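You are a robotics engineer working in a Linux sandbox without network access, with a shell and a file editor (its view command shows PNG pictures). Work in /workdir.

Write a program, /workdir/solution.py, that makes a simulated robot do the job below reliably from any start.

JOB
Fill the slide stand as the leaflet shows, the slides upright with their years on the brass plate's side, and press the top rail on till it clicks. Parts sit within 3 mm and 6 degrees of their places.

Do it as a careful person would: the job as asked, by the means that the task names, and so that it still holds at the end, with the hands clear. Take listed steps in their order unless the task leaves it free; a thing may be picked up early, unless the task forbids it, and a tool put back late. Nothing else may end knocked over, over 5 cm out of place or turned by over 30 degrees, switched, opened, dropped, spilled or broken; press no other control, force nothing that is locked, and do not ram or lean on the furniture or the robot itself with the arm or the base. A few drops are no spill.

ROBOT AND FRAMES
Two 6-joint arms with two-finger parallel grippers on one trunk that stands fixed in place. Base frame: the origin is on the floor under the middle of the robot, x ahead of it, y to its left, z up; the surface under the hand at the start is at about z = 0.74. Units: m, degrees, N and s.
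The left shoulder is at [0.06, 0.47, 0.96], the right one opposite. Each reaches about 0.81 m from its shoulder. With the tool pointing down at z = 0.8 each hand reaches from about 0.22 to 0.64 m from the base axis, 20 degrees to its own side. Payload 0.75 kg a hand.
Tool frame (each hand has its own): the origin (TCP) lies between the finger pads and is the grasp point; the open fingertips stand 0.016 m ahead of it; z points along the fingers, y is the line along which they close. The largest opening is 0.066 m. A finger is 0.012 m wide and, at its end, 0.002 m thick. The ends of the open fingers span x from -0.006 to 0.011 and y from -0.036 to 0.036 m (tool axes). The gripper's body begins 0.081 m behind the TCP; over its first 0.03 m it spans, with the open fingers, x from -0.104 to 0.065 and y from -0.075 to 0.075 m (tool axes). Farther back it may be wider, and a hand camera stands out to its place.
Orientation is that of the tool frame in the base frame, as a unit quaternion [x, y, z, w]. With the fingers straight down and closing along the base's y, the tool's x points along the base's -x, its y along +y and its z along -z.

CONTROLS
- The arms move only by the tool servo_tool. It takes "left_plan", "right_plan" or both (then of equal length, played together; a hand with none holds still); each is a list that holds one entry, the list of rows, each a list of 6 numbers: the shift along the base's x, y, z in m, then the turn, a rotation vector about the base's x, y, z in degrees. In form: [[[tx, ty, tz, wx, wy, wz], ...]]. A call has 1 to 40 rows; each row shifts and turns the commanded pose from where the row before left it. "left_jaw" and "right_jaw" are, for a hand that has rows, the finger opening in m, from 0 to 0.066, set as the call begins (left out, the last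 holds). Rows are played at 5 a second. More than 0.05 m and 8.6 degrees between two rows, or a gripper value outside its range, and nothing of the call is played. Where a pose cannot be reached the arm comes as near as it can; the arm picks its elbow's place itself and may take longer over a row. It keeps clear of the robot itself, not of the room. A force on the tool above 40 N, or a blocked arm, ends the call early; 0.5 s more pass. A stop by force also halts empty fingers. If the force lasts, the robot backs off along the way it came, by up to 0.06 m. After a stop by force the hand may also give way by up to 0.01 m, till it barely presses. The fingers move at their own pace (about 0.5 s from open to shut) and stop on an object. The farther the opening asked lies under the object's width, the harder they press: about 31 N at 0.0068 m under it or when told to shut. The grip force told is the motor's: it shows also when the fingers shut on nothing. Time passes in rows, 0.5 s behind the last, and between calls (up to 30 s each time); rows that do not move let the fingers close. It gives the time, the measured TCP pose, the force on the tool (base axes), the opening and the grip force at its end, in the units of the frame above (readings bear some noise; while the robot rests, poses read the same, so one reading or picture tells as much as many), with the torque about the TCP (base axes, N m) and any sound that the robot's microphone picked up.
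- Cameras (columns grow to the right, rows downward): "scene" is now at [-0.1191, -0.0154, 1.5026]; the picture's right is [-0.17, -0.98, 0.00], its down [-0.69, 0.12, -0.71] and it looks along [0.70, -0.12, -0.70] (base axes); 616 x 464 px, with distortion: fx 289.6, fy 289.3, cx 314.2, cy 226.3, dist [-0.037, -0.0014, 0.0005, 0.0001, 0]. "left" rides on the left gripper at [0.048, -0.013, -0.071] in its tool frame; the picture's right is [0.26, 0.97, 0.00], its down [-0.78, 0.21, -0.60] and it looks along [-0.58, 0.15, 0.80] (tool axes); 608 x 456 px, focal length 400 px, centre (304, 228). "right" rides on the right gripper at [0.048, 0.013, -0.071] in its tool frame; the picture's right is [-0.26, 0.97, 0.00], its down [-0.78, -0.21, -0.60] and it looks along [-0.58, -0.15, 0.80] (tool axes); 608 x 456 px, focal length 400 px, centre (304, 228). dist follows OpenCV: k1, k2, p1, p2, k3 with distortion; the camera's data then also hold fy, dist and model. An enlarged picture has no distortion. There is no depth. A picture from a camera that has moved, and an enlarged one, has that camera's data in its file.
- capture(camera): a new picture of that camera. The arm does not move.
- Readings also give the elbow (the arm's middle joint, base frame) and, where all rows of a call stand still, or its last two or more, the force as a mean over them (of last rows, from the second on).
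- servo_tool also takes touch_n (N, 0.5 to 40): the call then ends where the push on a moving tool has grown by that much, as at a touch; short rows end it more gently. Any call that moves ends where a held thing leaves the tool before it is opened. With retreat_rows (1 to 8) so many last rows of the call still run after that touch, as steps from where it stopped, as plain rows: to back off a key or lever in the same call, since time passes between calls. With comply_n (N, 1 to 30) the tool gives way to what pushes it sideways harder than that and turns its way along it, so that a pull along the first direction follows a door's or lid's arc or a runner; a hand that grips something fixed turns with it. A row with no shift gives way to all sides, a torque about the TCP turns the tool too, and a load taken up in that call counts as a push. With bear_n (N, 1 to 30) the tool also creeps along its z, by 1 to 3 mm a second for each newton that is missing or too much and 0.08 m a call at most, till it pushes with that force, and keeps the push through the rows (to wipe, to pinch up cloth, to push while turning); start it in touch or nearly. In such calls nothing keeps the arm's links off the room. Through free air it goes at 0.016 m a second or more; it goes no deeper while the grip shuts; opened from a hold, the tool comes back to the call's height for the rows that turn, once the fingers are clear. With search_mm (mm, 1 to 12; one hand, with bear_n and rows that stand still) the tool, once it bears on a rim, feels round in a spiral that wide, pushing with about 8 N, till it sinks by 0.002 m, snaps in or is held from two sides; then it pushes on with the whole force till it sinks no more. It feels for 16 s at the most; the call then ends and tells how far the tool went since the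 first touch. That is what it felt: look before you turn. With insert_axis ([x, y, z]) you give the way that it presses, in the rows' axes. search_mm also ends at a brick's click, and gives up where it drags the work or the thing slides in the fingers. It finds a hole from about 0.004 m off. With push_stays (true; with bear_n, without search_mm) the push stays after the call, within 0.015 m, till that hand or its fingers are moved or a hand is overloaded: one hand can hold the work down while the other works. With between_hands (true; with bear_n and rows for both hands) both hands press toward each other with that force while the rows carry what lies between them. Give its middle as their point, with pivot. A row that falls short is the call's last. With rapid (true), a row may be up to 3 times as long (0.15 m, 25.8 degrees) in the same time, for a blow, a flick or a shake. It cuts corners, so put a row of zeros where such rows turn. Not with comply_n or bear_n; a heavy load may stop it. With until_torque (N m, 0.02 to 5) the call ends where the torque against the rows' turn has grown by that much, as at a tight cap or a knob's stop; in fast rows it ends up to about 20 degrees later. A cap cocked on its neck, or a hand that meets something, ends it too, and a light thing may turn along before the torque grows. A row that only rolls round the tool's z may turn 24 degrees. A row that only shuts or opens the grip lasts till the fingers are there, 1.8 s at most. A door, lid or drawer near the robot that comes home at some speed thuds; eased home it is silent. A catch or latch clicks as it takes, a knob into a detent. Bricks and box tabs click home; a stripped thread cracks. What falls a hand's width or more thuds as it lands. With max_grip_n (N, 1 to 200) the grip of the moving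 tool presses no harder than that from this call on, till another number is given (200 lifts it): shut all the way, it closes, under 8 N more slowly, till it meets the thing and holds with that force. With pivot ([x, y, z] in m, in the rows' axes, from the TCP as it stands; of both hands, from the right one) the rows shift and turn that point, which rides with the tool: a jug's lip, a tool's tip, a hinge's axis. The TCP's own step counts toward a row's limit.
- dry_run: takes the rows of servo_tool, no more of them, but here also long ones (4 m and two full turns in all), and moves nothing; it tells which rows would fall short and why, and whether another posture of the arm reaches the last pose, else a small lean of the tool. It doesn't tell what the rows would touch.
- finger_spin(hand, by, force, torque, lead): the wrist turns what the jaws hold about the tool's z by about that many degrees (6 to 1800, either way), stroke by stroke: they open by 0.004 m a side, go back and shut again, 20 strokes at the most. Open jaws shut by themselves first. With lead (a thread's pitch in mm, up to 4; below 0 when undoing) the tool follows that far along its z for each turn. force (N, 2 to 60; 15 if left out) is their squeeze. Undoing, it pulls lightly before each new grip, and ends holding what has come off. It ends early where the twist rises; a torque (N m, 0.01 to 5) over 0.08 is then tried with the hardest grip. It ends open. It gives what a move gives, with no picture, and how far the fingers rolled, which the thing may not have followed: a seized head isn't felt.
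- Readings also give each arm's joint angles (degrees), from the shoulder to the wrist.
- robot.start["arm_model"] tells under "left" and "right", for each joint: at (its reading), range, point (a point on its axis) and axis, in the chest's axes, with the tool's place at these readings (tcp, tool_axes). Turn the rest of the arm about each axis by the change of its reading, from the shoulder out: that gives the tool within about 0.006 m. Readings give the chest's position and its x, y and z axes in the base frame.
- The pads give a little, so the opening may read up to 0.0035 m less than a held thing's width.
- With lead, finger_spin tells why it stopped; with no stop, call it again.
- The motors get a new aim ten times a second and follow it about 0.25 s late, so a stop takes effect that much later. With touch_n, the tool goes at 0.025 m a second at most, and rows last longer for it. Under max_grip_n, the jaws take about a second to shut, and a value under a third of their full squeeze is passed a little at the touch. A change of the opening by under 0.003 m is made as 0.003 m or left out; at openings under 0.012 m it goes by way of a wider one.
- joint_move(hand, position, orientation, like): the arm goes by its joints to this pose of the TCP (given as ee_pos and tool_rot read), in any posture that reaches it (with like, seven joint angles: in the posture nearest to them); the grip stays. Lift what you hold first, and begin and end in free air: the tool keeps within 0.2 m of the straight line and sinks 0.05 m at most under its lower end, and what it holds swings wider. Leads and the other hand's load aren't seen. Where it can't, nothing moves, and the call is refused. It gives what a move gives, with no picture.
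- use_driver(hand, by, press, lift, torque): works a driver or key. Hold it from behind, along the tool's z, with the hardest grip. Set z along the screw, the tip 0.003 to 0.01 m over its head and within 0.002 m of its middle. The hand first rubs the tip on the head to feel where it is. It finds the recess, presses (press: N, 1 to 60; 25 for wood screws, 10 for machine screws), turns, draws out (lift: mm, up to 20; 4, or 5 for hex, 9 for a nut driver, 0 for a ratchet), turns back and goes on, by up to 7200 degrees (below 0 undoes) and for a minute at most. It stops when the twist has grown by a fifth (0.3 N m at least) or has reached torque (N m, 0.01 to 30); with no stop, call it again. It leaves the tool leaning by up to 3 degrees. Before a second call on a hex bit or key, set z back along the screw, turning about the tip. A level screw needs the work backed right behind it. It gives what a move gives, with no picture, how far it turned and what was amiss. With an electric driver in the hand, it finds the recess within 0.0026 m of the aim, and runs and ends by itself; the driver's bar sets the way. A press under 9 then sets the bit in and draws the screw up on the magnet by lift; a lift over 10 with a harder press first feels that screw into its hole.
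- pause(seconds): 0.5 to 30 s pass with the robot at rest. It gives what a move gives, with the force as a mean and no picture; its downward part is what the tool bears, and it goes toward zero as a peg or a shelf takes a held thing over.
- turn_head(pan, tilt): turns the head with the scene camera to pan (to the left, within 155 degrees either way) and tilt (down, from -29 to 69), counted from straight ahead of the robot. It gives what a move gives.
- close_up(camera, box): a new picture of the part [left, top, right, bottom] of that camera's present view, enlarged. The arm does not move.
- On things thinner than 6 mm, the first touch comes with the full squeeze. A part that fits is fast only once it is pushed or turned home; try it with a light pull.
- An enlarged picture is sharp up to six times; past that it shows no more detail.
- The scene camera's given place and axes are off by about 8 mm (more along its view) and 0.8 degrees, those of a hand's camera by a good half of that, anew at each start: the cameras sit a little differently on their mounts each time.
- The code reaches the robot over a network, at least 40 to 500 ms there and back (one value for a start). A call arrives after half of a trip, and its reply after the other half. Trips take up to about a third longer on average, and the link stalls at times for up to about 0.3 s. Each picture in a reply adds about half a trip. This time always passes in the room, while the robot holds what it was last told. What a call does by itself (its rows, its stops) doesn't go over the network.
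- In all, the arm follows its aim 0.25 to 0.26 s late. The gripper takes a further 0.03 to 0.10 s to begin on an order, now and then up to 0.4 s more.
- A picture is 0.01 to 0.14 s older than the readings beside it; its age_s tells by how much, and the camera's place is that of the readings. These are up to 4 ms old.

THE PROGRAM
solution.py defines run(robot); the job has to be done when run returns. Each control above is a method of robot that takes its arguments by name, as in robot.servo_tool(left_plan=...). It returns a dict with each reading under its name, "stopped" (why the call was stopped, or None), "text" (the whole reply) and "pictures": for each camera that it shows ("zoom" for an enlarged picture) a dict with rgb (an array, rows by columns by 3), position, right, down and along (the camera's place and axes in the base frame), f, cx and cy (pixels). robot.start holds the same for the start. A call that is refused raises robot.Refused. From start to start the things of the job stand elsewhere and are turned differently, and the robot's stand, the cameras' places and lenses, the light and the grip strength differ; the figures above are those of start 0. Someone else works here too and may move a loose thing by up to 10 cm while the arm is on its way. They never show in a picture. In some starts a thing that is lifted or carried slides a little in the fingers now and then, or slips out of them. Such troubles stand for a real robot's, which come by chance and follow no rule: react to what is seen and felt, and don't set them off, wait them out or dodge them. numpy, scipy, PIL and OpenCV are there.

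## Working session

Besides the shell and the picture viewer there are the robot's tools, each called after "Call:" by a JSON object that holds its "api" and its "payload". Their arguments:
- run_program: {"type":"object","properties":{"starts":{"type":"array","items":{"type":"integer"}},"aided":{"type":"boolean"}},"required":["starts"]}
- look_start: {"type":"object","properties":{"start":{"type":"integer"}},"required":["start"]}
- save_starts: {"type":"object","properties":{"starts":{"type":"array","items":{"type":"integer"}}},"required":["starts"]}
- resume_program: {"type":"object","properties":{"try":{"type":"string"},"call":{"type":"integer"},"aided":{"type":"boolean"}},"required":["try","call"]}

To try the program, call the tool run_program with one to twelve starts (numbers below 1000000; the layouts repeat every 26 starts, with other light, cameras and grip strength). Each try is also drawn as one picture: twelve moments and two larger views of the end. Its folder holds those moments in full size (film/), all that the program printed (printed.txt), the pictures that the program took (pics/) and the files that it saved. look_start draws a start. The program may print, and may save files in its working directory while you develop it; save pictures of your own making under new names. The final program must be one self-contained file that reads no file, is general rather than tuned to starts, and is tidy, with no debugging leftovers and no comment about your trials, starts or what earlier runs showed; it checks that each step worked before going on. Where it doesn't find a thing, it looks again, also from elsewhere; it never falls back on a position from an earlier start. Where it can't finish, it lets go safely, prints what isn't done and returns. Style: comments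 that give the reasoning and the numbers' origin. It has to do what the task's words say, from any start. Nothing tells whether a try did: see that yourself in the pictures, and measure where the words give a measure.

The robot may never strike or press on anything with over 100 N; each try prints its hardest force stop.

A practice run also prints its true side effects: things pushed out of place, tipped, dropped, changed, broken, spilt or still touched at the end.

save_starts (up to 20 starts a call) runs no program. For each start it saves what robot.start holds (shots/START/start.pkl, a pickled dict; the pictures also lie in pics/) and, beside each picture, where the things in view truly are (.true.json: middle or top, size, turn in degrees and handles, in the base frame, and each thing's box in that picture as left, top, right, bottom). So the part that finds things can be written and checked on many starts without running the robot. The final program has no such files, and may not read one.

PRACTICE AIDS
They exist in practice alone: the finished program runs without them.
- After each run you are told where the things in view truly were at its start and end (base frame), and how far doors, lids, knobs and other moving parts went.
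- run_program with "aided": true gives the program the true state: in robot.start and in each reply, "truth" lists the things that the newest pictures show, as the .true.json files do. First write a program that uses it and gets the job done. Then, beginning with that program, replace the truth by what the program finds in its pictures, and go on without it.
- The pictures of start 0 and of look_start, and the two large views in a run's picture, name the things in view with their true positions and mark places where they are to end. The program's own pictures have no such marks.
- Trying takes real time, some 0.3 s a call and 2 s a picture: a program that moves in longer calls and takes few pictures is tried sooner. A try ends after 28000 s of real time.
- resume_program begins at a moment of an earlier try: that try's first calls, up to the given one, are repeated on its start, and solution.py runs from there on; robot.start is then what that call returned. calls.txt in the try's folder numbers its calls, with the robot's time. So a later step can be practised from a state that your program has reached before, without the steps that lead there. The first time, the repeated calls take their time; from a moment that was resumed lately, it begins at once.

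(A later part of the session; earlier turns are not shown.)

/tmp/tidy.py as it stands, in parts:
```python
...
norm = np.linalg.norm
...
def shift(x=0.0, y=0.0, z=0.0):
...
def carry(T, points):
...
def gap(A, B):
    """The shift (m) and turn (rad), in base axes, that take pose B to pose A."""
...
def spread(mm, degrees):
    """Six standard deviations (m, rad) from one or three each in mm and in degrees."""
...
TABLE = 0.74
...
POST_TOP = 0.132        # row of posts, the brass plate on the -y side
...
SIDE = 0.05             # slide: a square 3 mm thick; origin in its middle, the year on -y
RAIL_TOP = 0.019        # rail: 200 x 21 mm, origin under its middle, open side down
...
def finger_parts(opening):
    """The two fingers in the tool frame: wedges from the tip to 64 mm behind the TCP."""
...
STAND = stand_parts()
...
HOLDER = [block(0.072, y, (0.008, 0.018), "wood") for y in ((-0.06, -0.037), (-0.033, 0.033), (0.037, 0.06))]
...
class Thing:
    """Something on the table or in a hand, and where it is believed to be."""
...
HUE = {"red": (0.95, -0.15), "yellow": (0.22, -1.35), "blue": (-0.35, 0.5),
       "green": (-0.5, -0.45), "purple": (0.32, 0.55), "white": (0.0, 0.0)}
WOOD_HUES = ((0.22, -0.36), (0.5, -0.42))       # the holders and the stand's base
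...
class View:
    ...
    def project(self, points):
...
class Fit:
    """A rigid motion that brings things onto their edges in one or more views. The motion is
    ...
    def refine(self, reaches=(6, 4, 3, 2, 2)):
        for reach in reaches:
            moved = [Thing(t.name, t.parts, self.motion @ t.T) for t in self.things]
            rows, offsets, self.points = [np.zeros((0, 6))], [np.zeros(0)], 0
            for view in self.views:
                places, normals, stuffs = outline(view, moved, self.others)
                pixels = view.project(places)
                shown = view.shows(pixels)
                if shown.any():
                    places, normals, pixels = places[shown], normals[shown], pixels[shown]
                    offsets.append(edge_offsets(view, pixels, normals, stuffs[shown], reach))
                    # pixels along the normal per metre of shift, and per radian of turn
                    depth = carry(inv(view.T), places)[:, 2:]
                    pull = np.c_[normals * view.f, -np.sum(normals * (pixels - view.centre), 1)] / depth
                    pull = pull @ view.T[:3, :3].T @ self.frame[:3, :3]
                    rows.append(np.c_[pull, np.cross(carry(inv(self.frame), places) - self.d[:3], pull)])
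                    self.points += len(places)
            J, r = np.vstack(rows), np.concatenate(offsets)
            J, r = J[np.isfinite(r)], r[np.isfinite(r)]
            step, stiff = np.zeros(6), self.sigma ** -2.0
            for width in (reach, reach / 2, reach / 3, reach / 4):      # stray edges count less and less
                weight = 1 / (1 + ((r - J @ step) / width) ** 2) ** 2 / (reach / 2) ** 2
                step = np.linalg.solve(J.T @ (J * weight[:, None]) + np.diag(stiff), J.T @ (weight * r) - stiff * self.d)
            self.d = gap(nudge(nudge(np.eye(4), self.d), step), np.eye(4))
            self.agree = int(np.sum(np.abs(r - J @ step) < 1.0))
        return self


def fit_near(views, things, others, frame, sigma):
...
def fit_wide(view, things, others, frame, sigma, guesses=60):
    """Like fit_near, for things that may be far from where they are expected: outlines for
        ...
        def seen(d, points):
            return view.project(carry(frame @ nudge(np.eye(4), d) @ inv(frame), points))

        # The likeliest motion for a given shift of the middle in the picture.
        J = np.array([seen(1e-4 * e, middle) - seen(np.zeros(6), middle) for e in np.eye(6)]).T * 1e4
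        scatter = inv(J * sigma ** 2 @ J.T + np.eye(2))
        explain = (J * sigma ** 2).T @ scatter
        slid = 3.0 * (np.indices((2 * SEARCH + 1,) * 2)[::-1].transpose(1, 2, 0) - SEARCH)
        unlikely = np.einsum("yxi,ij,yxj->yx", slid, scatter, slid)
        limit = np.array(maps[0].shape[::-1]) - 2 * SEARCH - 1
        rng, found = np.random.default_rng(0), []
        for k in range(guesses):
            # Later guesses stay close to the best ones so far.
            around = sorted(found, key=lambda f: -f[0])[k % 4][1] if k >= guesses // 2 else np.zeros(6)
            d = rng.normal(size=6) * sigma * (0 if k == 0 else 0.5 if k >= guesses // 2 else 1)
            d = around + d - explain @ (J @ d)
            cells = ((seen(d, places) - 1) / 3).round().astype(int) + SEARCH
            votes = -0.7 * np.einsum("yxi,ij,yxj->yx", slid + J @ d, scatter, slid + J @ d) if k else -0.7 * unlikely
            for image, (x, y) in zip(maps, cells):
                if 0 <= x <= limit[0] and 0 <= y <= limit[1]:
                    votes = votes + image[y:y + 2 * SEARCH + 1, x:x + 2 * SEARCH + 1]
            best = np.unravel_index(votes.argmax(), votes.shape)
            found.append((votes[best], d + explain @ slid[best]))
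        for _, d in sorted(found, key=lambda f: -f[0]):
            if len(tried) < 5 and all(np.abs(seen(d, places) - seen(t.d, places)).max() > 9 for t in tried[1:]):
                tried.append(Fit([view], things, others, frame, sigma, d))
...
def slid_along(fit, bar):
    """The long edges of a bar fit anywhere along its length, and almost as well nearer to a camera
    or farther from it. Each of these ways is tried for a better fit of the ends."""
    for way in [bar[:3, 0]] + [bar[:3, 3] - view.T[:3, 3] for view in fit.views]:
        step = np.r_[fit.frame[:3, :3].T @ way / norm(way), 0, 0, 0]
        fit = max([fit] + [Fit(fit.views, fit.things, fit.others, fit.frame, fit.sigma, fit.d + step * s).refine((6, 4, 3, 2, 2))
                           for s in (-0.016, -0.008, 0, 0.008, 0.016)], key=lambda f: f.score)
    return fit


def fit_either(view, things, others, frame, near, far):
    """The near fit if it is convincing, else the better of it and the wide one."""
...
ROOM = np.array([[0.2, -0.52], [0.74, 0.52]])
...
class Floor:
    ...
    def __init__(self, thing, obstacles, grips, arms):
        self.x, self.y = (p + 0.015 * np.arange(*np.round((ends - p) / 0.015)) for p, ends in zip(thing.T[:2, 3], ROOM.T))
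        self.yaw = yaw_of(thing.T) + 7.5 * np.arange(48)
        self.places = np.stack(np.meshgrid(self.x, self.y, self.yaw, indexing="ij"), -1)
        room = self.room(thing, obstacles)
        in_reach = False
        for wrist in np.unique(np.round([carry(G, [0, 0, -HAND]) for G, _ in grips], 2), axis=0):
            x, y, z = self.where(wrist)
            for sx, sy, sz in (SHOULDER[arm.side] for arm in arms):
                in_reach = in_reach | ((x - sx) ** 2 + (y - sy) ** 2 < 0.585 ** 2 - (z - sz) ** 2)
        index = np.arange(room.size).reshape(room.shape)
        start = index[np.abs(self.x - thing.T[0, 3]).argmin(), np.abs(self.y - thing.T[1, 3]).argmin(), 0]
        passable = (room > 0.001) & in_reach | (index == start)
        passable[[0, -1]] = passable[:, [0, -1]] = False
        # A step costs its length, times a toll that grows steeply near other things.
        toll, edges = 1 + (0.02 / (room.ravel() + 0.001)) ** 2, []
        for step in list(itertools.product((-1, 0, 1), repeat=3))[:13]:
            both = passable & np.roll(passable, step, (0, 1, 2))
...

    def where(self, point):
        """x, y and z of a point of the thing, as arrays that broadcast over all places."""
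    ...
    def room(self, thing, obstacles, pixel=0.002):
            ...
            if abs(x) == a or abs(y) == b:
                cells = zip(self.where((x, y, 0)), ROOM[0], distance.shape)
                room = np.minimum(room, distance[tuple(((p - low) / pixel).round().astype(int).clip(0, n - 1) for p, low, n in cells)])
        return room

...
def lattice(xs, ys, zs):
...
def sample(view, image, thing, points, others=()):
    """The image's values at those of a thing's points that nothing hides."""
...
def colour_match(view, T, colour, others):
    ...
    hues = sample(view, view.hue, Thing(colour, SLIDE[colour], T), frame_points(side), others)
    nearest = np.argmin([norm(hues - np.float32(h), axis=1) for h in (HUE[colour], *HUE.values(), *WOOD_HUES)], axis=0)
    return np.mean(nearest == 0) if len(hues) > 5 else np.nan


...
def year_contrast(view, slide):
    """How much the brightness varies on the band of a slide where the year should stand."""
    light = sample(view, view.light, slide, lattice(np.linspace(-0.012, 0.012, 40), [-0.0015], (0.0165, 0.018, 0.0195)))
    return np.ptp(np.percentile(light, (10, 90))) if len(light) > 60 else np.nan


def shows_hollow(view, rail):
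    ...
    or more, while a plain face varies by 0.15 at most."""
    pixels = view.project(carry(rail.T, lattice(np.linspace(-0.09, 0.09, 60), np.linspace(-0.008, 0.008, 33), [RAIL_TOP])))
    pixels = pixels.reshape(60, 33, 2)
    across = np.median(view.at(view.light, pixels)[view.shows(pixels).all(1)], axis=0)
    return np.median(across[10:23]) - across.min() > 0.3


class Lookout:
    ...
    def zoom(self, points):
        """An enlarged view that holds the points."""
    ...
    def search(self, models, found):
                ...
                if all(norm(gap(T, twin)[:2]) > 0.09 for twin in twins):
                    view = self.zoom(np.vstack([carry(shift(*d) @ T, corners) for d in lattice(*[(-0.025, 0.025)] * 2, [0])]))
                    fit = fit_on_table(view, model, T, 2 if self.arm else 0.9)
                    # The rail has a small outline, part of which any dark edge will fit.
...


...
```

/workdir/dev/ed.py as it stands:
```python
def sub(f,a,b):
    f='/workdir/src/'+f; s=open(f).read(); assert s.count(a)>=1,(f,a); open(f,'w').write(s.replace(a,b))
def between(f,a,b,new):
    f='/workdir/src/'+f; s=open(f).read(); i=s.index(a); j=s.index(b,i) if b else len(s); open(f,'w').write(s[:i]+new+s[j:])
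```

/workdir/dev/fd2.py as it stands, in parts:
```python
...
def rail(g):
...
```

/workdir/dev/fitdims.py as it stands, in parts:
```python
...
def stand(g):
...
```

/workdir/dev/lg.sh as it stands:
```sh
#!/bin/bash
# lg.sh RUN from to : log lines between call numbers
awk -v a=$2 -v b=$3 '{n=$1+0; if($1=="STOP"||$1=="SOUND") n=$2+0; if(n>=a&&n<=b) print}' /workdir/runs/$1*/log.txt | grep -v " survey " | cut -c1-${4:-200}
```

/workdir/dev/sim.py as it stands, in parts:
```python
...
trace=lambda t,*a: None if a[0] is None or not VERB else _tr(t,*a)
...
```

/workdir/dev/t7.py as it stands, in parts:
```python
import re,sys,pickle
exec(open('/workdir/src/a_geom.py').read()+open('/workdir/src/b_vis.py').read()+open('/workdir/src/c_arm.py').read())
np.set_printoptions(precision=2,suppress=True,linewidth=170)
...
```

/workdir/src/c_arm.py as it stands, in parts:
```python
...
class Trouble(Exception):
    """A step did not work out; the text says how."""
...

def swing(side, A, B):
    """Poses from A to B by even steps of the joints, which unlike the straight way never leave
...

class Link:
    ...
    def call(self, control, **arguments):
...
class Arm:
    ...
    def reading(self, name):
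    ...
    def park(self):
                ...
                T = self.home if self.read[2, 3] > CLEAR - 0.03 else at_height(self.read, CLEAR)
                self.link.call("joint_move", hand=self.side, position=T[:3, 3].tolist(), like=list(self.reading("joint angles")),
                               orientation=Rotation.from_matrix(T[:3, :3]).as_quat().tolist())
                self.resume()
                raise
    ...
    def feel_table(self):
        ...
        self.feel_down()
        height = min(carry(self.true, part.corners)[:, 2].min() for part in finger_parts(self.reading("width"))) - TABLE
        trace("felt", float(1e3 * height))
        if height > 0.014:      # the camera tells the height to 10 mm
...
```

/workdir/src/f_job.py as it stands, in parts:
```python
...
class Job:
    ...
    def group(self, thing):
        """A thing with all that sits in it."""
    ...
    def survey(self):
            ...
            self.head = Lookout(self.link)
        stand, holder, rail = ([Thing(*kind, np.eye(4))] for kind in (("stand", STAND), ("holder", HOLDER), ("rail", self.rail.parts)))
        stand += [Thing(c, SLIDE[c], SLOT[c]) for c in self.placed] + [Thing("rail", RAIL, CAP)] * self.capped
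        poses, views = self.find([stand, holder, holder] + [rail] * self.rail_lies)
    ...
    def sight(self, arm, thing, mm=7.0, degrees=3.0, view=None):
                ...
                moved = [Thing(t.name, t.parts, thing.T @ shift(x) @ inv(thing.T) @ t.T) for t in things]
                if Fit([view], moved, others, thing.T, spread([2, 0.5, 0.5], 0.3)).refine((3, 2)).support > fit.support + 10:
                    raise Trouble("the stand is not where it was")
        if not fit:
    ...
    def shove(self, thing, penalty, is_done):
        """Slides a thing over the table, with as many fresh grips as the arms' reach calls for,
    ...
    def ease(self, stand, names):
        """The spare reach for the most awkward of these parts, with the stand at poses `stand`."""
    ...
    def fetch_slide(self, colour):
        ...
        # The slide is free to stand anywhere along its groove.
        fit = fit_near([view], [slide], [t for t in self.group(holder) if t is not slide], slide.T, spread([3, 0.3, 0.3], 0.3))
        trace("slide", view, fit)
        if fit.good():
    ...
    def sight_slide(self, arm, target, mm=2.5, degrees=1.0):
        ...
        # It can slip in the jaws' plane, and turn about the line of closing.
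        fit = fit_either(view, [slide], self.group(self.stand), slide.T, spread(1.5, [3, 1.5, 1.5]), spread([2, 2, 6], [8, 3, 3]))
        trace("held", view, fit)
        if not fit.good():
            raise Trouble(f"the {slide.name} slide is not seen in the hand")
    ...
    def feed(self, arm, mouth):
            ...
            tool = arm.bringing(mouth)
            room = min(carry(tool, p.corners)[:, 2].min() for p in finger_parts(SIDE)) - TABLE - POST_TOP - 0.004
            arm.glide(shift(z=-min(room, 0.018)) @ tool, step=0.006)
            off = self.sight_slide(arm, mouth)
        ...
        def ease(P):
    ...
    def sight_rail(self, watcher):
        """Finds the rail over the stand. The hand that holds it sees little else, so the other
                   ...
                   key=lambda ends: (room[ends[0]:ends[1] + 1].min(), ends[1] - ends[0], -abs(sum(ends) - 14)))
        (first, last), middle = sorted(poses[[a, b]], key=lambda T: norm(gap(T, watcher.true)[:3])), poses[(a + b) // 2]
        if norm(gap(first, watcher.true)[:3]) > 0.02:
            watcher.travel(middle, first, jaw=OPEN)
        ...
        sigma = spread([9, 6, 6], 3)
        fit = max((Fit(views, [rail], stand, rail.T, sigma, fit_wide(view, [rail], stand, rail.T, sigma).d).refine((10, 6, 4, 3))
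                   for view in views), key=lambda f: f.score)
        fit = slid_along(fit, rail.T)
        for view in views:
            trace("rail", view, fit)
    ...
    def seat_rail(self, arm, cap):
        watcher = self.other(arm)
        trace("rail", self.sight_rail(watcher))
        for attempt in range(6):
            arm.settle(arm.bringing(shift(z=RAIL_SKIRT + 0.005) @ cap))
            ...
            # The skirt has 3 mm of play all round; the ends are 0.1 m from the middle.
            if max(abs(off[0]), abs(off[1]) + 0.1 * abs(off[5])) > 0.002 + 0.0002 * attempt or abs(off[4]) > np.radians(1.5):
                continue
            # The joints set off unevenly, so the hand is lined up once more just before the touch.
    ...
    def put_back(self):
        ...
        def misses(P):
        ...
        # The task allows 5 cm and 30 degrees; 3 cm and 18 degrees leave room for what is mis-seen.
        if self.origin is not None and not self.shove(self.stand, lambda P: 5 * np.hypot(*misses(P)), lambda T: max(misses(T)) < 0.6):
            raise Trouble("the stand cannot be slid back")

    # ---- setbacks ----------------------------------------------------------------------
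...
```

```bash
cd /workdir/dev; cat > p.py <<'EOF'
from ed import *
sub('f_job.py','''        trace("rail", self.sight_rail(watcher))
''','''        self.sight_rail(watcher)
''')
sub('b_vis.py','''                step = np.linalg.solve(J.T @ (J * weight[:, None]) + np.diag(stiff), J.T @ (weight * r) - stiff * self.d)
''','''                step = np.linalg.solve(J.T * weight @ J + np.diag(stiff), J.T * weight @ r - stiff * self.d)
''')
sub('b_vis.py','''        fit = max([fit] + [Fit(fit.views, fit.things, fit.others, fit.frame, fit.sigma, fit.d + step * s).refine((6, 4, 3, 2, 2))
                           for s in (-0.016, -0.008, 0, 0.008, 0.016)], key=lambda f: f.score)
''','''        tried = [Fit(fit.views, fit.things, fit.others, fit.frame, fit.sigma, fit.d + step * s).refine()
                 for s in (-0.016, -0.008, 0, 0.008, 0.016)]
        fit = max([fit] + tried, key=lambda f: f.score)
''')
sub('b_vis.py','''        unlikely = np.einsum("yxi,ij,yxj->yx", slid, scatter, slid)
''','')
sub('b_vis.py','''slid + J @ d, scatter, slid + J @ d) if k else -0.7 * unlikely''','''slid + J @ d, scatter, slid + J @ d)''')
sub('c_arm.py','''                self.link.call("joint_move", hand=self.side, position=T[:3, 3].tolist(), like=list(self.reading("joint angles")),
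                               orientation=Rotation.from_matrix(T[:3, :3]).as_quat().tolist())''','''                self.link.call("joint_move", hand=self.side, position=T[:3, 3].tolist(),
                               orientation=Rotation.from_matrix(T[:3, :3]).as_quat().tolist(),
                               like=list(self.reading("joint angles")))''')
sub('d_plan.py','''        self.x, self.y = (p + 0.015 * np.arange(*np.round((ends - p) / 0.015)) for p, ends in zip(thing.T[:2, 3], ROOM.T))
''','''        self.x, self.y = (p + 0.015 * np.arange(*np.round((ends - p) / 0.015))
                          for p, ends in zip(thing.T[:2, 3], ROOM.T))
''')
sub('d_plan.py','''                cells = zip(self.where((x, y, 0)), ROOM[0], distance.shape)
                room = np.minimum(room, distance[tuple(((p - low) / pixel).round().astype(int).clip(0, n - 1) for p, low, n in cells)])
''','''                cells = tuple(((p - low) / pixel).round().astype(int).clip(0, n - 1)
                              for p, low, n in zip(self.where((x, y, 0)), ROOM[0], distance.shape))
                room = np.minimum(room, distance[cells])
''')
sub('e_scene.py','''    nearest = np.argmin([norm(hues - np.float32(h), axis=1) for h in (HUE[colour], *HUE.values(), *WOOD_HUES)], axis=0)
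    return np.mean(nearest == 0) if len(hues) > 5 else np.nan''','''    distances = [norm(hues - np.float32(h), axis=1) for h in (HUE[colour], *HUE.values(), *WOOD_HUES)]
    return np.mean(np.argmin(distances, axis=0) == 0) if len(hues) > 5 else np.nan''')
sub('e_scene.py','''    light = sample(view, view.light, slide, lattice(np.linspace(-0.012, 0.012, 40), [-0.0015], (0.0165, 0.018, 0.0195)))
''','''    band = lattice(np.linspace(-0.012, 0.012, 40), [-0.0015], (0.0165, 0.018, 0.0195))
    light = sample(view, view.light, slide, band)
''')
sub('e_scene.py','''    pixels = view.project(carry(rail.T, lattice(np.linspace(-0.09, 0.09, 60), np.linspace(-0.008, 0.008, 33), [RAIL_TOP])))
    pixels = pixels.reshape(60, 33, 2)
''','''    face = lattice(np.linspace(-0.09, 0.09, 60), np.linspace(-0.008, 0.008, 33), [RAIL_TOP])
    pixels = view.project(carry(rail.T, face)).reshape(60, 33, 2)
''')
sub('e_scene.py','''                    view = self.zoom(np.vstack([carry(shift(*d) @ T, corners) for d in lattice(*[(-0.025, 0.025)] * 2, [0])]))
''','''                    view = self.zoom(np.vstack([carry(T, corners) + d for d in lattice(*[(-0.025, 0.025)] * 2, [0])]))
''')
sub('f_job.py','''        stand, holder, rail = ([Thing(*kind, np.eye(4))] for kind in (("stand", STAND), ("holder", HOLDER), ("rail", self.rail.parts)))
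''','''        stand, holder, rail = ([Thing(name, parts, np.eye(4))]
                               for name, parts in (("stand", STAND), ("holder", HOLDER), ("rail", self.rail.parts)))
''')
sub('f_job.py','''                if Fit([view], moved, others, thing.T, spread([2, 0.5, 0.5], 0.3)).refine((3, 2)).support > fit.support + 10:
''','''                rival = Fit([view], moved, others, thing.T, spread([2, 0.5, 0.5], 0.3)).refine((3, 2))
                if rival.support > fit.support + 10:
''')
sub('f_job.py','''        fit = fit_near([view], [slide], [t for t in self.group(holder) if t is not slide], slide.T, spread([3, 0.3, 0.3], 0.3))
''','''        others = [t for t in self.group(holder) if t is not slide]
        fit = fit_near([view], [slide], others, slide.T, spread([3, 0.3, 0.3], 0.3))
''')
sub('f_job.py','''        fit = fit_either(view, [slide], self.group(self.stand), slide.T, spread(1.5, [3, 1.5, 1.5]), spread([2, 2, 6], [8, 3, 3]))
''','''        fit = fit_either(view, [slide], self.group(self.stand), slide.T,
                         spread(1.5, [3, 1.5, 1.5]), spread([2, 2, 6], [8, 3, 3]))
''')
sub('f_job.py','''            room = min(carry(tool, p.corners)[:, 2].min() for p in finger_parts(SIDE)) - TABLE - POST_TOP - 0.004
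''','''            room = fingertip_height(tool, SIDE) - POST_TOP - 0.004
''')
sub('c_arm.py','''        height = min(carry(self.true, part.corners)[:, 2].min() for part in finger_parts(self.reading("width"))) - TABLE
''','''        height = fingertip_height(self.true, self.reading("width"))
''')
sub('c_arm.py','''def swing(side, A, B):''','''def fingertip_height(T, opening):
    return min(carry(T, part.corners)[:, 2].min() for part in finger_parts(opening)) - TABLE


def swing(side, A, B):''')
sub('f_job.py','''        (first, last), middle = sorted(poses[[a, b]], key=lambda T: norm(gap(T, watcher.true)[:3])), poses[(a + b) // 2]
''','''        first, last = sorted(poses[[a, b]], key=lambda T: norm(gap(T, watcher.true)[:3]))
        middle = poses[(a + b) // 2]
''')
sub('f_job.py','''        fit = max((Fit(views, [rail], stand, rail.T, sigma, fit_wide(view, [rail], stand, rail.T, sigma).d).refine((10, 6, 4, 3))
                   for view in views), key=lambda f: f.score)
        fit = slid_along(fit, rail.T)
''','''        guesses = [fit_wide(view, [rail], stand, rail.T, sigma).d for view in views]
        fits = [Fit(views, [rail], stand, rail.T, sigma, d).refine((10, 6, 4, 3)) for d in guesses]
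        fit = slid_along(max(fits, key=lambda f: f.score), rail.T)
''')
sub('f_job.py','''            if max(abs(off[0]), abs(off[1]) + 0.1 * abs(off[5])) > 0.002 + 0.0002 * attempt or abs(off[4]) > np.radians(1.5):
''','''            miss = max(abs(off[0]), abs(off[1]) + 0.1 * abs(off[5]))
            if miss > 0.002 + 0.0002 * attempt or abs(off[4]) > np.radians(1.5):
''')
sub('f_job.py','''        if self.origin is not None and not self.shove(self.stand, lambda P: 5 * np.hypot(*misses(P)), lambda T: max(misses(T)) < 0.6):
            raise Trouble("the stand cannot be slid back")
''','''        if self.origin is not None:
            if not self.shove(self.stand, lambda P: 5 * np.hypot(*misses(P)), lambda T: max(misses(T)) < 0.6):
                raise Trouble("the stand cannot be slid back")
''')
EOF
python3 p.py; python3 tidy.py /tmp/tidy.py; awk 'length>120 {print FILENAME": "FNR": "$0}' /workdir/src/*.py; python3 sim.py 0 7 | cut -c1-200; cd ..; python3 dev/build.py aid.py e8.py
```

```text
unused total in likely_places
1891 lines; over 120: [1561]
/workdir/src/f_job.py: 370:         if self.ease(self.stand.T, [name]) > 0.008 and (self.placed or in_hand or self.ease(self.stand.T, to_do) > 0.02):
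0 ok r10 s11 s11 | s11 s5 s7 5s; 7 ok r7 s11 s7 | s13 s4 4s
```

Call:
{"api": "run_program", "payload": {"starts": [159,160,161,162,163,164,165,166,167,168,169,170], "aided": true}}

```text
start 159: the program ran to its end; ended at 553 s after 300 calls; force stops 0; side effects: none; picture: runs/036_start159/film.png
truly, at the start (base frame, m): slide stand middle [0.356, -0.142, 0.806], turned 109.0 degrees; red framed slide middle [0.565, -0.216, 0.773], turned -98.0 degrees; yellow framed slide middle [0.556, 0.316, 0.773], turned -71.0 degrees; blue framed slide middle [0.477, 0.329, 0.773], turned -71.0 degrees; green framed slide middle [0.64, -0.188, 0.773], turned -98.0 degrees; white framed slide middle [0.576, -0.141, 0.773], turned -98.0 degrees; purple framed slide middle [0.502, 0.257, 0.773], turned -71.0 degrees; top rail middle [0.374, 0.203, 0.749], turned -97.0 degrees; slide holder middle [0.605, -0.183, 0.749], turned -98.0 degrees; slide holder middle [0.523, 0.305, 0.749], turned -71.0 degrees
truly, at the end (base frame, m): slide stand middle [0.355, -0.138, 0.806], turned 103.0 degrees; red framed slide middle [0.368, -0.195, 0.787], turned 103.0 degrees; yellow framed slide middle [0.355, -0.138, 0.787], turned 103.0 degrees; blue framed slide middle [0.342, -0.08, 0.787], turned 103.0 degrees; green framed slide middle [0.367, -0.196, 0.837], turned 103.0 degrees; white framed slide middle [0.354, -0.137, 0.837], turned 103.0 degrees; purple framed slide middle [0.342, -0.081, 0.837], turned 103.0 degrees; top rail middle [0.355, -0.138, 0.875], turned 103.0 degrees; slide holder middle [0.523, 0.305, 0.749], turned -71.0 degrees
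   SOUND 112 heard: thud
   STOP 194 stopped in row 6 (left hand): the held thing left the tool; the commanded pose is now the measured one
194 Setback: the rail slipped out of the fingers.
   SOUND 277 heard: snap
300 The stand is filled and the rail has clicked on.
DONE calls 300 cpu 109

start 160: the program ran to its end; ended at 434 s after 245 calls; force stops 0; side effects: none; picture: runs/036_start160/film.png
truly, at the start (base frame, m): slide stand middle [0.553, 0.075, 0.806], turned -93.0 degrees; red framed slide middle [0.541, -0.193, 0.773], turned -90.0 degrees; yellow framed slide middle [0.631, 0.322, 0.773], turned -86.0 degrees; blue framed slide middle [0.558, 0.354, 0.773], turned -86.0 degrees; green framed slide middle [0.611, -0.155, 0.773], turned -90.0 degrees; white framed slide middle [0.541, -0.117, 0.773], turned -90.0 degrees; purple framed slide middle [0.564, 0.279, 0.773], turned -86.0 degrees; top rail middle [0.398, 0.179, 0.749], turned 142.0 degrees; slide holder middle [0.576, -0.155, 0.749], turned -90.0 degrees; slide holder middle [0.596, 0.319, 0.749], turned -86.0 degrees
truly, at the end (base frame, m): slide stand middle [0.554, 0.097, 0.806], turned -89.0 degrees; red framed slide middle [0.553, 0.156, 0.787], turned -89.0 degrees; yellow framed slide middle [0.554, 0.097, 0.787], turned -89.0 degrees; blue framed slide middle [0.555, 0.038, 0.787], turned -89.0 degrees; green framed slide middle [0.553, 0.156, 0.837], turned -90.0 degrees; white framed slide middle [0.554, 0.098, 0.837], turned -88.0 degrees; purple framed slide middle [0.555, 0.039, 0.837], turned -89.0 degrees; top rail middle [0.554, 0.097, 0.875], turned 91.0 degrees
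   SOUND 74 heard: thud
   SOUND 94 heard: thud
   SOUND 224 heard: snap
245 The stand is filled and the rail has clicked on.
DONE calls 245 cpu 67

start 161: the program ran to its end; ended at 437 s after 259 calls; force stops 0; side effects: none; picture: runs/036_start161/film.png
truly, at the start (base frame, m): slide stand middle [0.549, -0.02, 0.806], turned 46.0 degrees; red framed slide middle [0.47, -0.307, 0.773], turned -104.0 degrees; yellow framed slide middle [0.614, 0.254, 0.773], turned -58.0 degrees; blue framed slide middle [0.534, 0.249, 0.773], turned -58.0 degrees; green framed slide middle [0.547, -0.287, 0.773], turned -104.0 degrees; white framed slide middle [0.489, -0.233, 0.773], turned -104.0 degrees; purple framed slide middle [0.574, 0.185, 0.773], turned -58.0 degrees; top rail middle [0.383, 0.199, 0.749], turned 103.0 degrees; slide holder middle [0.584, 0.235, 0.749], turned -58.0 degrees; slide holder middle [0.513, -0.279, 0.749], turned -104.0 degrees
truly, at the end (base frame, m): slide stand middle [0.544, -0.01, 0.806], turned 41.0 degrees; red framed slide middle [0.5, -0.049, 0.787], turned 41.0 degrees; yellow framed slide middle [0.545, -0.01, 0.787], turned 41.0 degrees; blue framed slide middle [0.589, 0.029, 0.787], turned 41.0 degrees; green framed slide middle [0.5, -0.049, 0.837], turned 41.0 degrees; white framed slide middle [0.545, -0.01, 0.837], turned 41.0 degrees; purple framed slide middle [0.589, 0.029, 0.837], turned 42.0 degrees; top rail middle [0.544, -0.01, 0.875], turned 41.0 degrees; slide holder middle [0.514, -0.279, 0.749], turned -104.0 degrees
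   SOUND 238 heard: snap
259 The stand is filled and the rail has clicked on.
DONE calls 259 cpu 72

start 162: the program ran to its end; ended at 507 s after 247 calls; force stops 0; side effects: none; picture: runs/036_start162/film.png
truly, at the start (base frame, m): slide stand middle [0.576, 0.091, 0.806], turned -68.0 degrees; red framed slide middle [0.471, -0.197, 0.773], turned -126.0 degrees; yellow framed slide middle [0.564, 0.328, 0.773], turned -115.0 degrees; blue framed slide middle [0.517, 0.392, 0.773], turned -115.0 degrees; green framed slide middle [0.55, -0.208, 0.773], turned -126.0 degrees; white framed slide middle [0.516, -0.136, 0.773], turned -126.0 degrees; purple framed slide middle [0.485, 0.323, 0.773], turned -115.0 degrees; top rail middle [0.314, 0.004, 0.749], turned 84.0 degrees; slide holder middle [0.522, -0.187, 0.749], turned -126.0 degrees; slide holder middle [0.532, 0.342, 0.749], turned -115.0 degrees
truly, at the end (base frame, m): slide stand middle [0.587, 0.095, 0.806], turned -65.0 degrees; red framed slide middle [0.563, 0.148, 0.787], turned -65.0 degrees; yellow framed slide middle [0.587, 0.094, 0.787], turned -66.0 degrees; blue framed slide middle [0.612, 0.042, 0.787], turned -66.0 degrees; green framed slide middle [0.563, 0.148, 0.837], turned -66.0 degrees; white framed slide middle [0.587, 0.095, 0.837], turned -66.0 degrees; purple framed slide middle [0.612, 0.041, 0.837], turned -65.0 degrees; top rail middle [0.587, 0.095, 0.875], turned -65.0 degrees; slide holder middle [0.532, 0.343, 0.749], turned -115.0 degrees
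   SOUND 97 heard: thud
   SOUND 227 heard: snap
247 The stand is filled and the rail has clicked on.
DONE calls 247 cpu 61

start 163: the program ran to its end; ended at 460 s after 284 calls; force stops 0; side effects: none; picture: runs/036_start163/film.png
truly, at the start (base frame, m): slide stand middle [0.576, 0.053, 0.806], turned -107.0 degrees; red framed slide middle [0.456, -0.248, 0.773], turned -59.0 degrees; yellow framed slide middle [0.575, 0.318, 0.773], turned -112.0 degrees; blue framed slide middle [0.525, 0.38, 0.773], turned -112.0 degrees; green framed slide middle [0.497, -0.18, 0.773], turned -59.0 degrees; white framed slide middle [0.417, -0.183, 0.773], turned -59.0 degrees; purple framed slide middle [0.496, 0.309, 0.773], turned -112.0 degrees; top rail middle [0.391, 0.167, 0.749], turned 114.0 degrees; slide holder middle [0.543, 0.332, 0.749], turned -112.0 degrees; slide holder middle [0.467, -0.198, 0.749], turned -59.0 degrees
truly, at the end (base frame, m): slide stand middle [0.577, 0.063, 0.806], turned -90.0 degrees; red framed slide middle [0.577, 0.122, 0.787], turned -90.0 degrees; yellow framed slide middle [0.577, 0.063, 0.787], turned -90.0 degrees; blue framed slide middle [0.577, 0.004, 0.787], turned -90.0 degrees; green framed slide middle [0.577, 0.122, 0.837], turned -90.0 degrees; white framed slide middle [0.577, 0.062, 0.837], turned -90.0 degrees; purple framed slide middle [0.577, 0.004, 0.837], turned -90.0 degrees; top rail middle [0.577, 0.063, 0.875], turned 90.0 degrees; slide holder middle [0.54, 0.332, 0.749], turned -112.0 degrees; slide holder middle [0.466, -0.198, 0.749], turned -59.0 degrees
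   SOUND 91 heard: thud
   SOUND 249 heard: snap
284 The stand is filled and the rail has clicked on.
DONE calls 284 cpu 80

start 164: the program ran to its end; ended at 481 s after 270 calls; force stops 0; side effects: none; picture: runs/036_start164/film.png
truly, at the start (base frame, m): slide stand middle [0.575, 0.033, 0.806], turned 87.0 degrees; red framed slide middle [0.476, -0.296, 0.773], turned -112.0 degrees; yellow framed slide middle [0.569, 0.28, 0.773], turned -84.0 degrees; blue framed slide middle [0.496, 0.311, 0.773], turned -84.0 degrees; green framed slide middle [0.555, -0.287, 0.773], turned -112.0 degrees; white framed slide middle [0.505, -0.226, 0.773], turned -112.0 degrees; purple framed slide middle [0.503, 0.235, 0.773], turned -84.0 degrees; top rail middle [0.363, -0.028, 0.749], turned -51.0 degrees; slide holder middle [0.534, 0.277, 0.749], turned -84.0 degrees; slide holder middle [0.523, -0.274, 0.749], turned -112.0 degrees
truly, at the end (base frame, m): slide stand middle [0.571, 0.025, 0.806], turned 90.0 degrees; red framed slide middle [0.571, -0.034, 0.787], turned 90.0 degrees; yellow framed slide middle [0.57, 0.025, 0.787], turned 90.0 degrees; blue framed slide middle [0.57, 0.084, 0.787], turned 90.0 degrees; green framed slide middle [0.57, -0.034, 0.837], turned 90.0 degrees; white framed slide middle [0.57, 0.025, 0.837], turned 90.0 degrees; purple framed slide middle [0.57, 0.084, 0.837], turned 90.0 degrees; top rail middle [0.571, 0.025, 0.875], turned -90.0 degrees; slide holder middle [0.523, -0.274, 0.749], turned -112.0 degrees; slide holder middle [0.532, 0.277, 0.749], turned -84.0 degrees
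   SOUND 70 heard: thud
   SOUND 88 heard: thud
   SOUND 233 heard: snap
270 The stand is filled and the rail has clicked on.
DONE calls 270 cpu 79

start 165: the program ran to its end; ended at 530 s after 270 calls; force stops 0; side effects: none; picture: runs/036_start165/film.png
truly, at the start (base frame, m): slide stand middle [0.565, -0.099, 0.806], turned 85.0 degrees; red framed slide middle [0.395, -0.276, 0.773], turned -90.0 degrees; yellow framed slide middle [0.562, 0.174, 0.773], turned -88.0 degrees; blue framed slide middle [0.491, 0.209, 0.773], turned -88.0 degrees; green framed slide middle [0.465, -0.238, 0.773], turned -90.0 degrees; white framed slide middle [0.394, -0.2, 0.773], turned -90.0 degrees; purple framed slide middle [0.494, 0.133, 0.773], turned -88.0 degrees; top rail middle [0.398, 0.108, 0.749], turned 90.0 degrees; slide holder middle [0.43, -0.238, 0.749], turned -90.0 degrees; slide holder middle [0.528, 0.172, 0.749], turned -88.0 degrees
truly, at the end (base frame, m): slide stand middle [0.585, -0.081, 0.806], turned 100.0 degrees; red framed slide middle [0.596, -0.139, 0.787], turned 100.0 degrees; yellow framed slide middle [0.585, -0.08, 0.787], turned 100.0 degrees; blue framed slide middle [0.575, -0.023, 0.787], turned 100.0 degrees; green framed slide middle [0.595, -0.138, 0.837], turned 100.0 degrees; white framed slide middle [0.585, -0.08, 0.837], turned 100.0 degrees; purple framed slide middle [0.575, -0.022, 0.837], turned 100.0 degrees; top rail middle [0.585, -0.081, 0.875], turned -80.0 degrees; slide holder middle [0.429, -0.238, 0.749], turned -90.0 degrees
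   SOUND 235 heard: snap
270 The stand is filled and the rail has clicked on.
DONE calls 270 cpu 73

start 166: the program ran to its end; ended at 520 s after 257 calls; force stops 0; side effects: none; picture: runs/036_start166/film.png
truly, at the start (base frame, m): slide stand middle [0.381, -0.19, 0.806], turned 83.0 degrees; red framed slide middle [0.484, -0.312, 0.773], turned -90.0 degrees; yellow framed slide middle [0.557, 0.28, 0.773], turned -53.0 degrees; blue framed slide middle [0.478, 0.268, 0.773], turned -53.0 degrees; green framed slide middle [0.554, -0.274, 0.773], turned -90.0 degrees; white framed slide middle [0.484, -0.236, 0.773], turned -90.0 degrees; purple framed slide middle [0.524, 0.208, 0.773], turned -53.0 degrees; top rail middle [0.63, -0.221, 0.749], turned -75.0 degrees; slide holder middle [0.519, -0.274, 0.749], turned -90.0 degrees; slide holder middle [0.529, 0.259, 0.749], turned -53.0 degrees
truly, at the end (base frame, m): slide stand middle [0.378, -0.186, 0.806], turned 80.0 degrees; red framed slide middle [0.367, -0.245, 0.787], turned 80.0 degrees; yellow framed slide middle [0.378, -0.187, 0.787], turned 80.0 degrees; blue framed slide middle [0.388, -0.128, 0.787], turned 80.0 degrees; green framed slide middle [0.367, -0.244, 0.837], turned 80.0 degrees; white framed slide middle [0.378, -0.187, 0.837], turned 80.0 degrees; purple framed slide middle [0.389, -0.128, 0.837], turned 80.0 degrees; top rail middle [0.378, -0.186, 0.875], turned -100.0 degrees; slide holder middle [0.522, -0.274, 0.749], turned -90.0 degrees; slide holder middle [0.529, 0.259, 0.749], turned -53.0 degrees
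   SOUND 82 heard: thud
   SOUND 221 heard: snap
257 The stand is filled and the rail has clicked on.
DONE calls 257 cpu 68

start 167: the program ran to its end; ended at 490 s after 293 calls; force stops 0; side effects: none; picture: runs/036_start167/film.png
truly, at the start (base frame, m): slide stand middle [0.523, 0.033, 0.806], turned -89.0 degrees; red framed slide middle [0.488, -0.258, 0.773], turned -61.0 degrees; yellow framed slide middle [0.589, 0.282, 0.773], turned -116.0 degrees; blue framed slide middle [0.542, 0.346, 0.773], turned -116.0 degrees; green framed slide middle [0.531, -0.191, 0.773], turned -61.0 degrees; white framed slide middle [0.451, -0.191, 0.773], turned -61.0 degrees; purple framed slide middle [0.509, 0.278, 0.773], turned -116.0 degrees; top rail middle [0.349, 0.089, 0.749], turned 13.0 degrees; slide holder middle [0.5, -0.207, 0.749], turned -61.0 degrees; slide holder middle [0.557, 0.297, 0.749], turned -116.0 degrees
truly, at the end (base frame, m): slide stand middle [0.526, 0.028, 0.806], turned -99.0 degrees; red framed slide middle [0.536, 0.086, 0.787], turned -99.0 degrees; yellow framed slide middle [0.526, 0.028, 0.787], turned -100.0 degrees; blue framed slide middle [0.517, -0.029, 0.787], turned -99.0 degrees; green framed slide middle [0.536, 0.087, 0.837], turned -100.0 degrees; white framed slide middle [0.527, 0.029, 0.837], turned -99.0 degrees; purple framed slide middle [0.516, -0.03, 0.837], turned -99.0 degrees; top rail middle [0.526, 0.028, 0.875], turned 81.0 degrees; slide holder middle [0.557, 0.297, 0.749], turned -116.0 degrees; slide holder middle [0.499, -0.208, 0.749], turned -61.0 degrees
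   SOUND 273 heard: snap
293 The stand is filled and the rail has clicked on.
DONE calls 293 cpu 76

start 168: the program ran to its end; ended at 439 s after 219 calls; force stops 0; side effects: none; picture: runs/036_start168/film.png
truly, at the start (base frame, m): slide stand middle [0.379, 0.036, 0.806], turned 85.0 degrees; red framed slide middle [0.584, -0.28, 0.773], turned -71.0 degrees; yellow framed slide middle [0.597, 0.213, 0.773], turned -120.0 degrees; blue framed slide middle [0.556, 0.281, 0.773], turned -120.0 degrees; green framed slide middle [0.638, -0.221, 0.773], turned -71.0 degrees; white framed slide middle [0.56, -0.208, 0.773], turned -71.0 degrees; purple framed slide middle [0.518, 0.215, 0.773], turned -120.0 degrees; top rail middle [0.553, -0.026, 0.749], turned 75.0 degrees; slide holder middle [0.567, 0.23, 0.749], turned -120.0 degrees; slide holder middle [0.605, -0.232, 0.749], turned -71.0 degrees
truly, at the end (base frame, m): slide stand middle [0.363, 0.023, 0.806], turned 85.0 degrees; red framed slide middle [0.358, -0.036, 0.787], turned 86.0 degrees; yellow framed slide middle [0.363, 0.023, 0.787], turned 86.0 degrees; blue framed slide middle [0.368, 0.082, 0.787], turned 85.0 degrees; green framed slide middle [0.358, -0.036, 0.837], turned 85.0 degrees; white framed slide middle [0.363, 0.023, 0.837], turned 85.0 degrees; purple framed slide middle [0.368, 0.081, 0.837], turned 85.0 degrees; top rail middle [0.363, 0.023, 0.875], turned 85.0 degrees
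   SOUND 83 heard: thud
   SOUND 199 heard: snap
219 The stand is filled and the rail has clicked on.
DONE calls 219 cpu 64

start 169: the program ran to its end; ended at 462 s after 224 calls; force stops 0; side effects: none; picture: runs/036_start169/film.png
truly, at the start (base frame, m): slide stand middle [0.481, 0.01, 0.806], turned -39.0 degrees; red framed slide middle [0.375, -0.268, 0.773], turned -114.0 degrees; yellow framed slide middle [0.631, 0.272, 0.773], turned -93.0 degrees; blue framed slide middle [0.563, 0.314, 0.773], turned -93.0 degrees; green framed slide middle [0.454, -0.262, 0.773], turned -114.0 degrees; white framed slide middle [0.406, -0.199, 0.773], turned -114.0 degrees; purple framed slide middle [0.559, 0.238, 0.773], turned -93.0 degrees; top rail middle [0.407, 0.279, 0.749], turned 93.0 degrees; slide holder middle [0.422, -0.248, 0.749], turned -114.0 degrees; slide holder middle [0.596, 0.274, 0.749], turned -93.0 degrees
truly, at the end (base frame, m): slide stand middle [0.491, 0.017, 0.806], turned -37.0 degrees; red framed slide middle [0.444, 0.053, 0.787], turned -37.0 degrees; yellow framed slide middle [0.491, 0.017, 0.787], turned -37.0 degrees; blue framed slide middle [0.538, -0.018, 0.787], turned -37.0 degrees; green framed slide middle [0.445, 0.053, 0.837], turned -37.0 degrees; white framed slide middle [0.491, 0.017, 0.837], turned -37.0 degrees; purple framed slide middle [0.538, -0.018, 0.837], turned -37.0 degrees; top rail middle [0.491, 0.017, 0.875], turned 143.0 degrees; slide holder middle [0.422, -0.248, 0.749], turned -114.0 degrees
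   SOUND 85 heard: thud
   SOUND 204 heard: snap
224 The stand is filled and the rail has clicked on.
DONE calls 224 cpu 63

start 170: the program ran to its end; ended at 550 s after 283 calls; force stops 0; side effects: none; picture: runs/036_start170/film.png
truly, at the start (base frame, m): slide stand middle [0.584, -0.13, 0.806], turned 34.0 degrees; red framed slide middle [0.502, -0.378, 0.773], turned -123.0 degrees; yellow framed slide middle [0.493, 0.098, 0.773], turned -72.0 degrees; blue framed slide middle [0.415, 0.112, 0.773], turned -72.0 degrees; green framed slide middle [0.582, -0.384, 0.773], turned -123.0 degrees; white framed slide middle [0.544, -0.314, 0.773], turned -123.0 degrees; purple framed slide middle [0.439, 0.04, 0.773], turned -72.0 degrees; top rail middle [0.374, -0.222, 0.749], turned -86.0 degrees; slide holder middle [0.553, -0.365, 0.749], turned -123.0 degrees; slide holder middle [0.46, 0.087, 0.749], turned -72.0 degrees; slide leaflet middle [0.839, -0.144, 0.873], turned -93.0 degrees
truly, at the end (base frame, m): slide stand middle [0.575, -0.115, 0.806], turned 34.0 degrees; red framed slide middle [0.526, -0.148, 0.787], turned 34.0 degrees; yellow framed slide middle [0.575, -0.115, 0.787], turned 34.0 degrees; blue framed slide middle [0.624, -0.082, 0.787], turned 34.0 degrees; green framed slide middle [0.526, -0.148, 0.837], turned 34.0 degrees; white framed slide middle [0.575, -0.115, 0.837], turned 34.0 degrees; purple framed slide middle [0.623, -0.082, 0.837], turned 34.0 degrees; top rail middle [0.575, -0.115, 0.875], turned 34.0 degrees; slide holder middle [0.552, -0.365, 0.749], turned -123.0 degrees
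   SOUND 84 heard: thud
   SOUND 106 heard: thud
   SOUND 125 heard: thud
   SOUND 230 heard: snap
283 The stand is filled and the rail has clicked on.
DONE calls 283 cpu 89
```

```bash
cd /workdir/dev; cat > p.py <<'EOF'
from ed import *
sub('f_job.py','''        if self.ease(self.stand.T, [name]) > 0.008 and (self.placed or in_hand or self.ease(self.stand.T, to_do) > 0.02):
            return
''','''        begun = self.placed or in_hand      # from then on, it is moved only if it has to be
        if self.ease(self.stand.T, [name]) > 0.008 if begun else self.ease(self.stand.T, to_do) > 0.02:
            return
''')
EOF
python3 p.py; python3 sim.py 0 12 | cut -c1-200; python3 tidy.py; cd ..; python3 -c "import solution"; rm -rf __pycache__; dev/lg.sh 036_start159 186 262 170 | grep -v "survey \|locate"
```

```text
0 ok r10 s11 s11 | s11 s5 s7 7s; 12 ok s6 | s6 2s

unused total in likely_places
1892 lines; over 120: []
190 felt 2.174
   STOP 194 stopped in row 6 (left hand): the held thing left the tool; the commanded pose is now the measured one
194 Setback: the rail slipped out of the fingers.
202 surveyed stand [ 0.282 -0.011] 85 holder [ 0.602 -0.18 ] -98 holder [0.515 0.309] -70 rail [0.266 0.214] 95 | truth stand [ 0.287 -0.013] 84 rail [0.275 0.211] -85
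202 shove rail left x 0.003 z-axis [ 0.  0. -1.] y-axis [0. 1. 0.] 4/4 [0.2662 0.214 ] 95 -> [0.2662 0.244 ] 110
216 felt -1.529
219 dragged [0.267 0.243] 109
228 surveyed stand [ 0.282 -0.011] 85 holder [ 0.602 -0.18 ] -98 holder [0.515 0.309] -70 rail [0.268 0.24 ] 109 | truth stand [ 0.287 -0.013] 84 rail [0.276 0.238] -71
228 cap left (array([-0.016,  0.   ,  0.019]), array([ 0.34,  0.  , -0.94]))
241 felt -0.218
243 hollow 0.037
252 ov105 rail rail 0.54/157 [ 7.2  0.8 -0.7 -1.   3.5  0. ]
252 ov106 rail rail 0.54/157 [ 7.2  0.8 -0.7 -1.   3.5  0. ]
252 ov107 rail rail 0.54/157 [ 7.2  0.8 -0.7 -1.   3.5  0. ]
261 ov111 rail rail 0.48/134 [ 0.2  1.4  0.3 -0.4 -0.1 -0. ]
261 ov112 rail rail 0.48/134 [ 0.2  1.4  0.3 -0.4 -0.1 -0. ]
261 ov113 rail rail 0.48/134 [ 0.2  1.4  0.3 -0.4 -0.1 -0. ]
261 rail over [ 1.9  0.6 14.9 -0.2 -0.1 -0.2]
```

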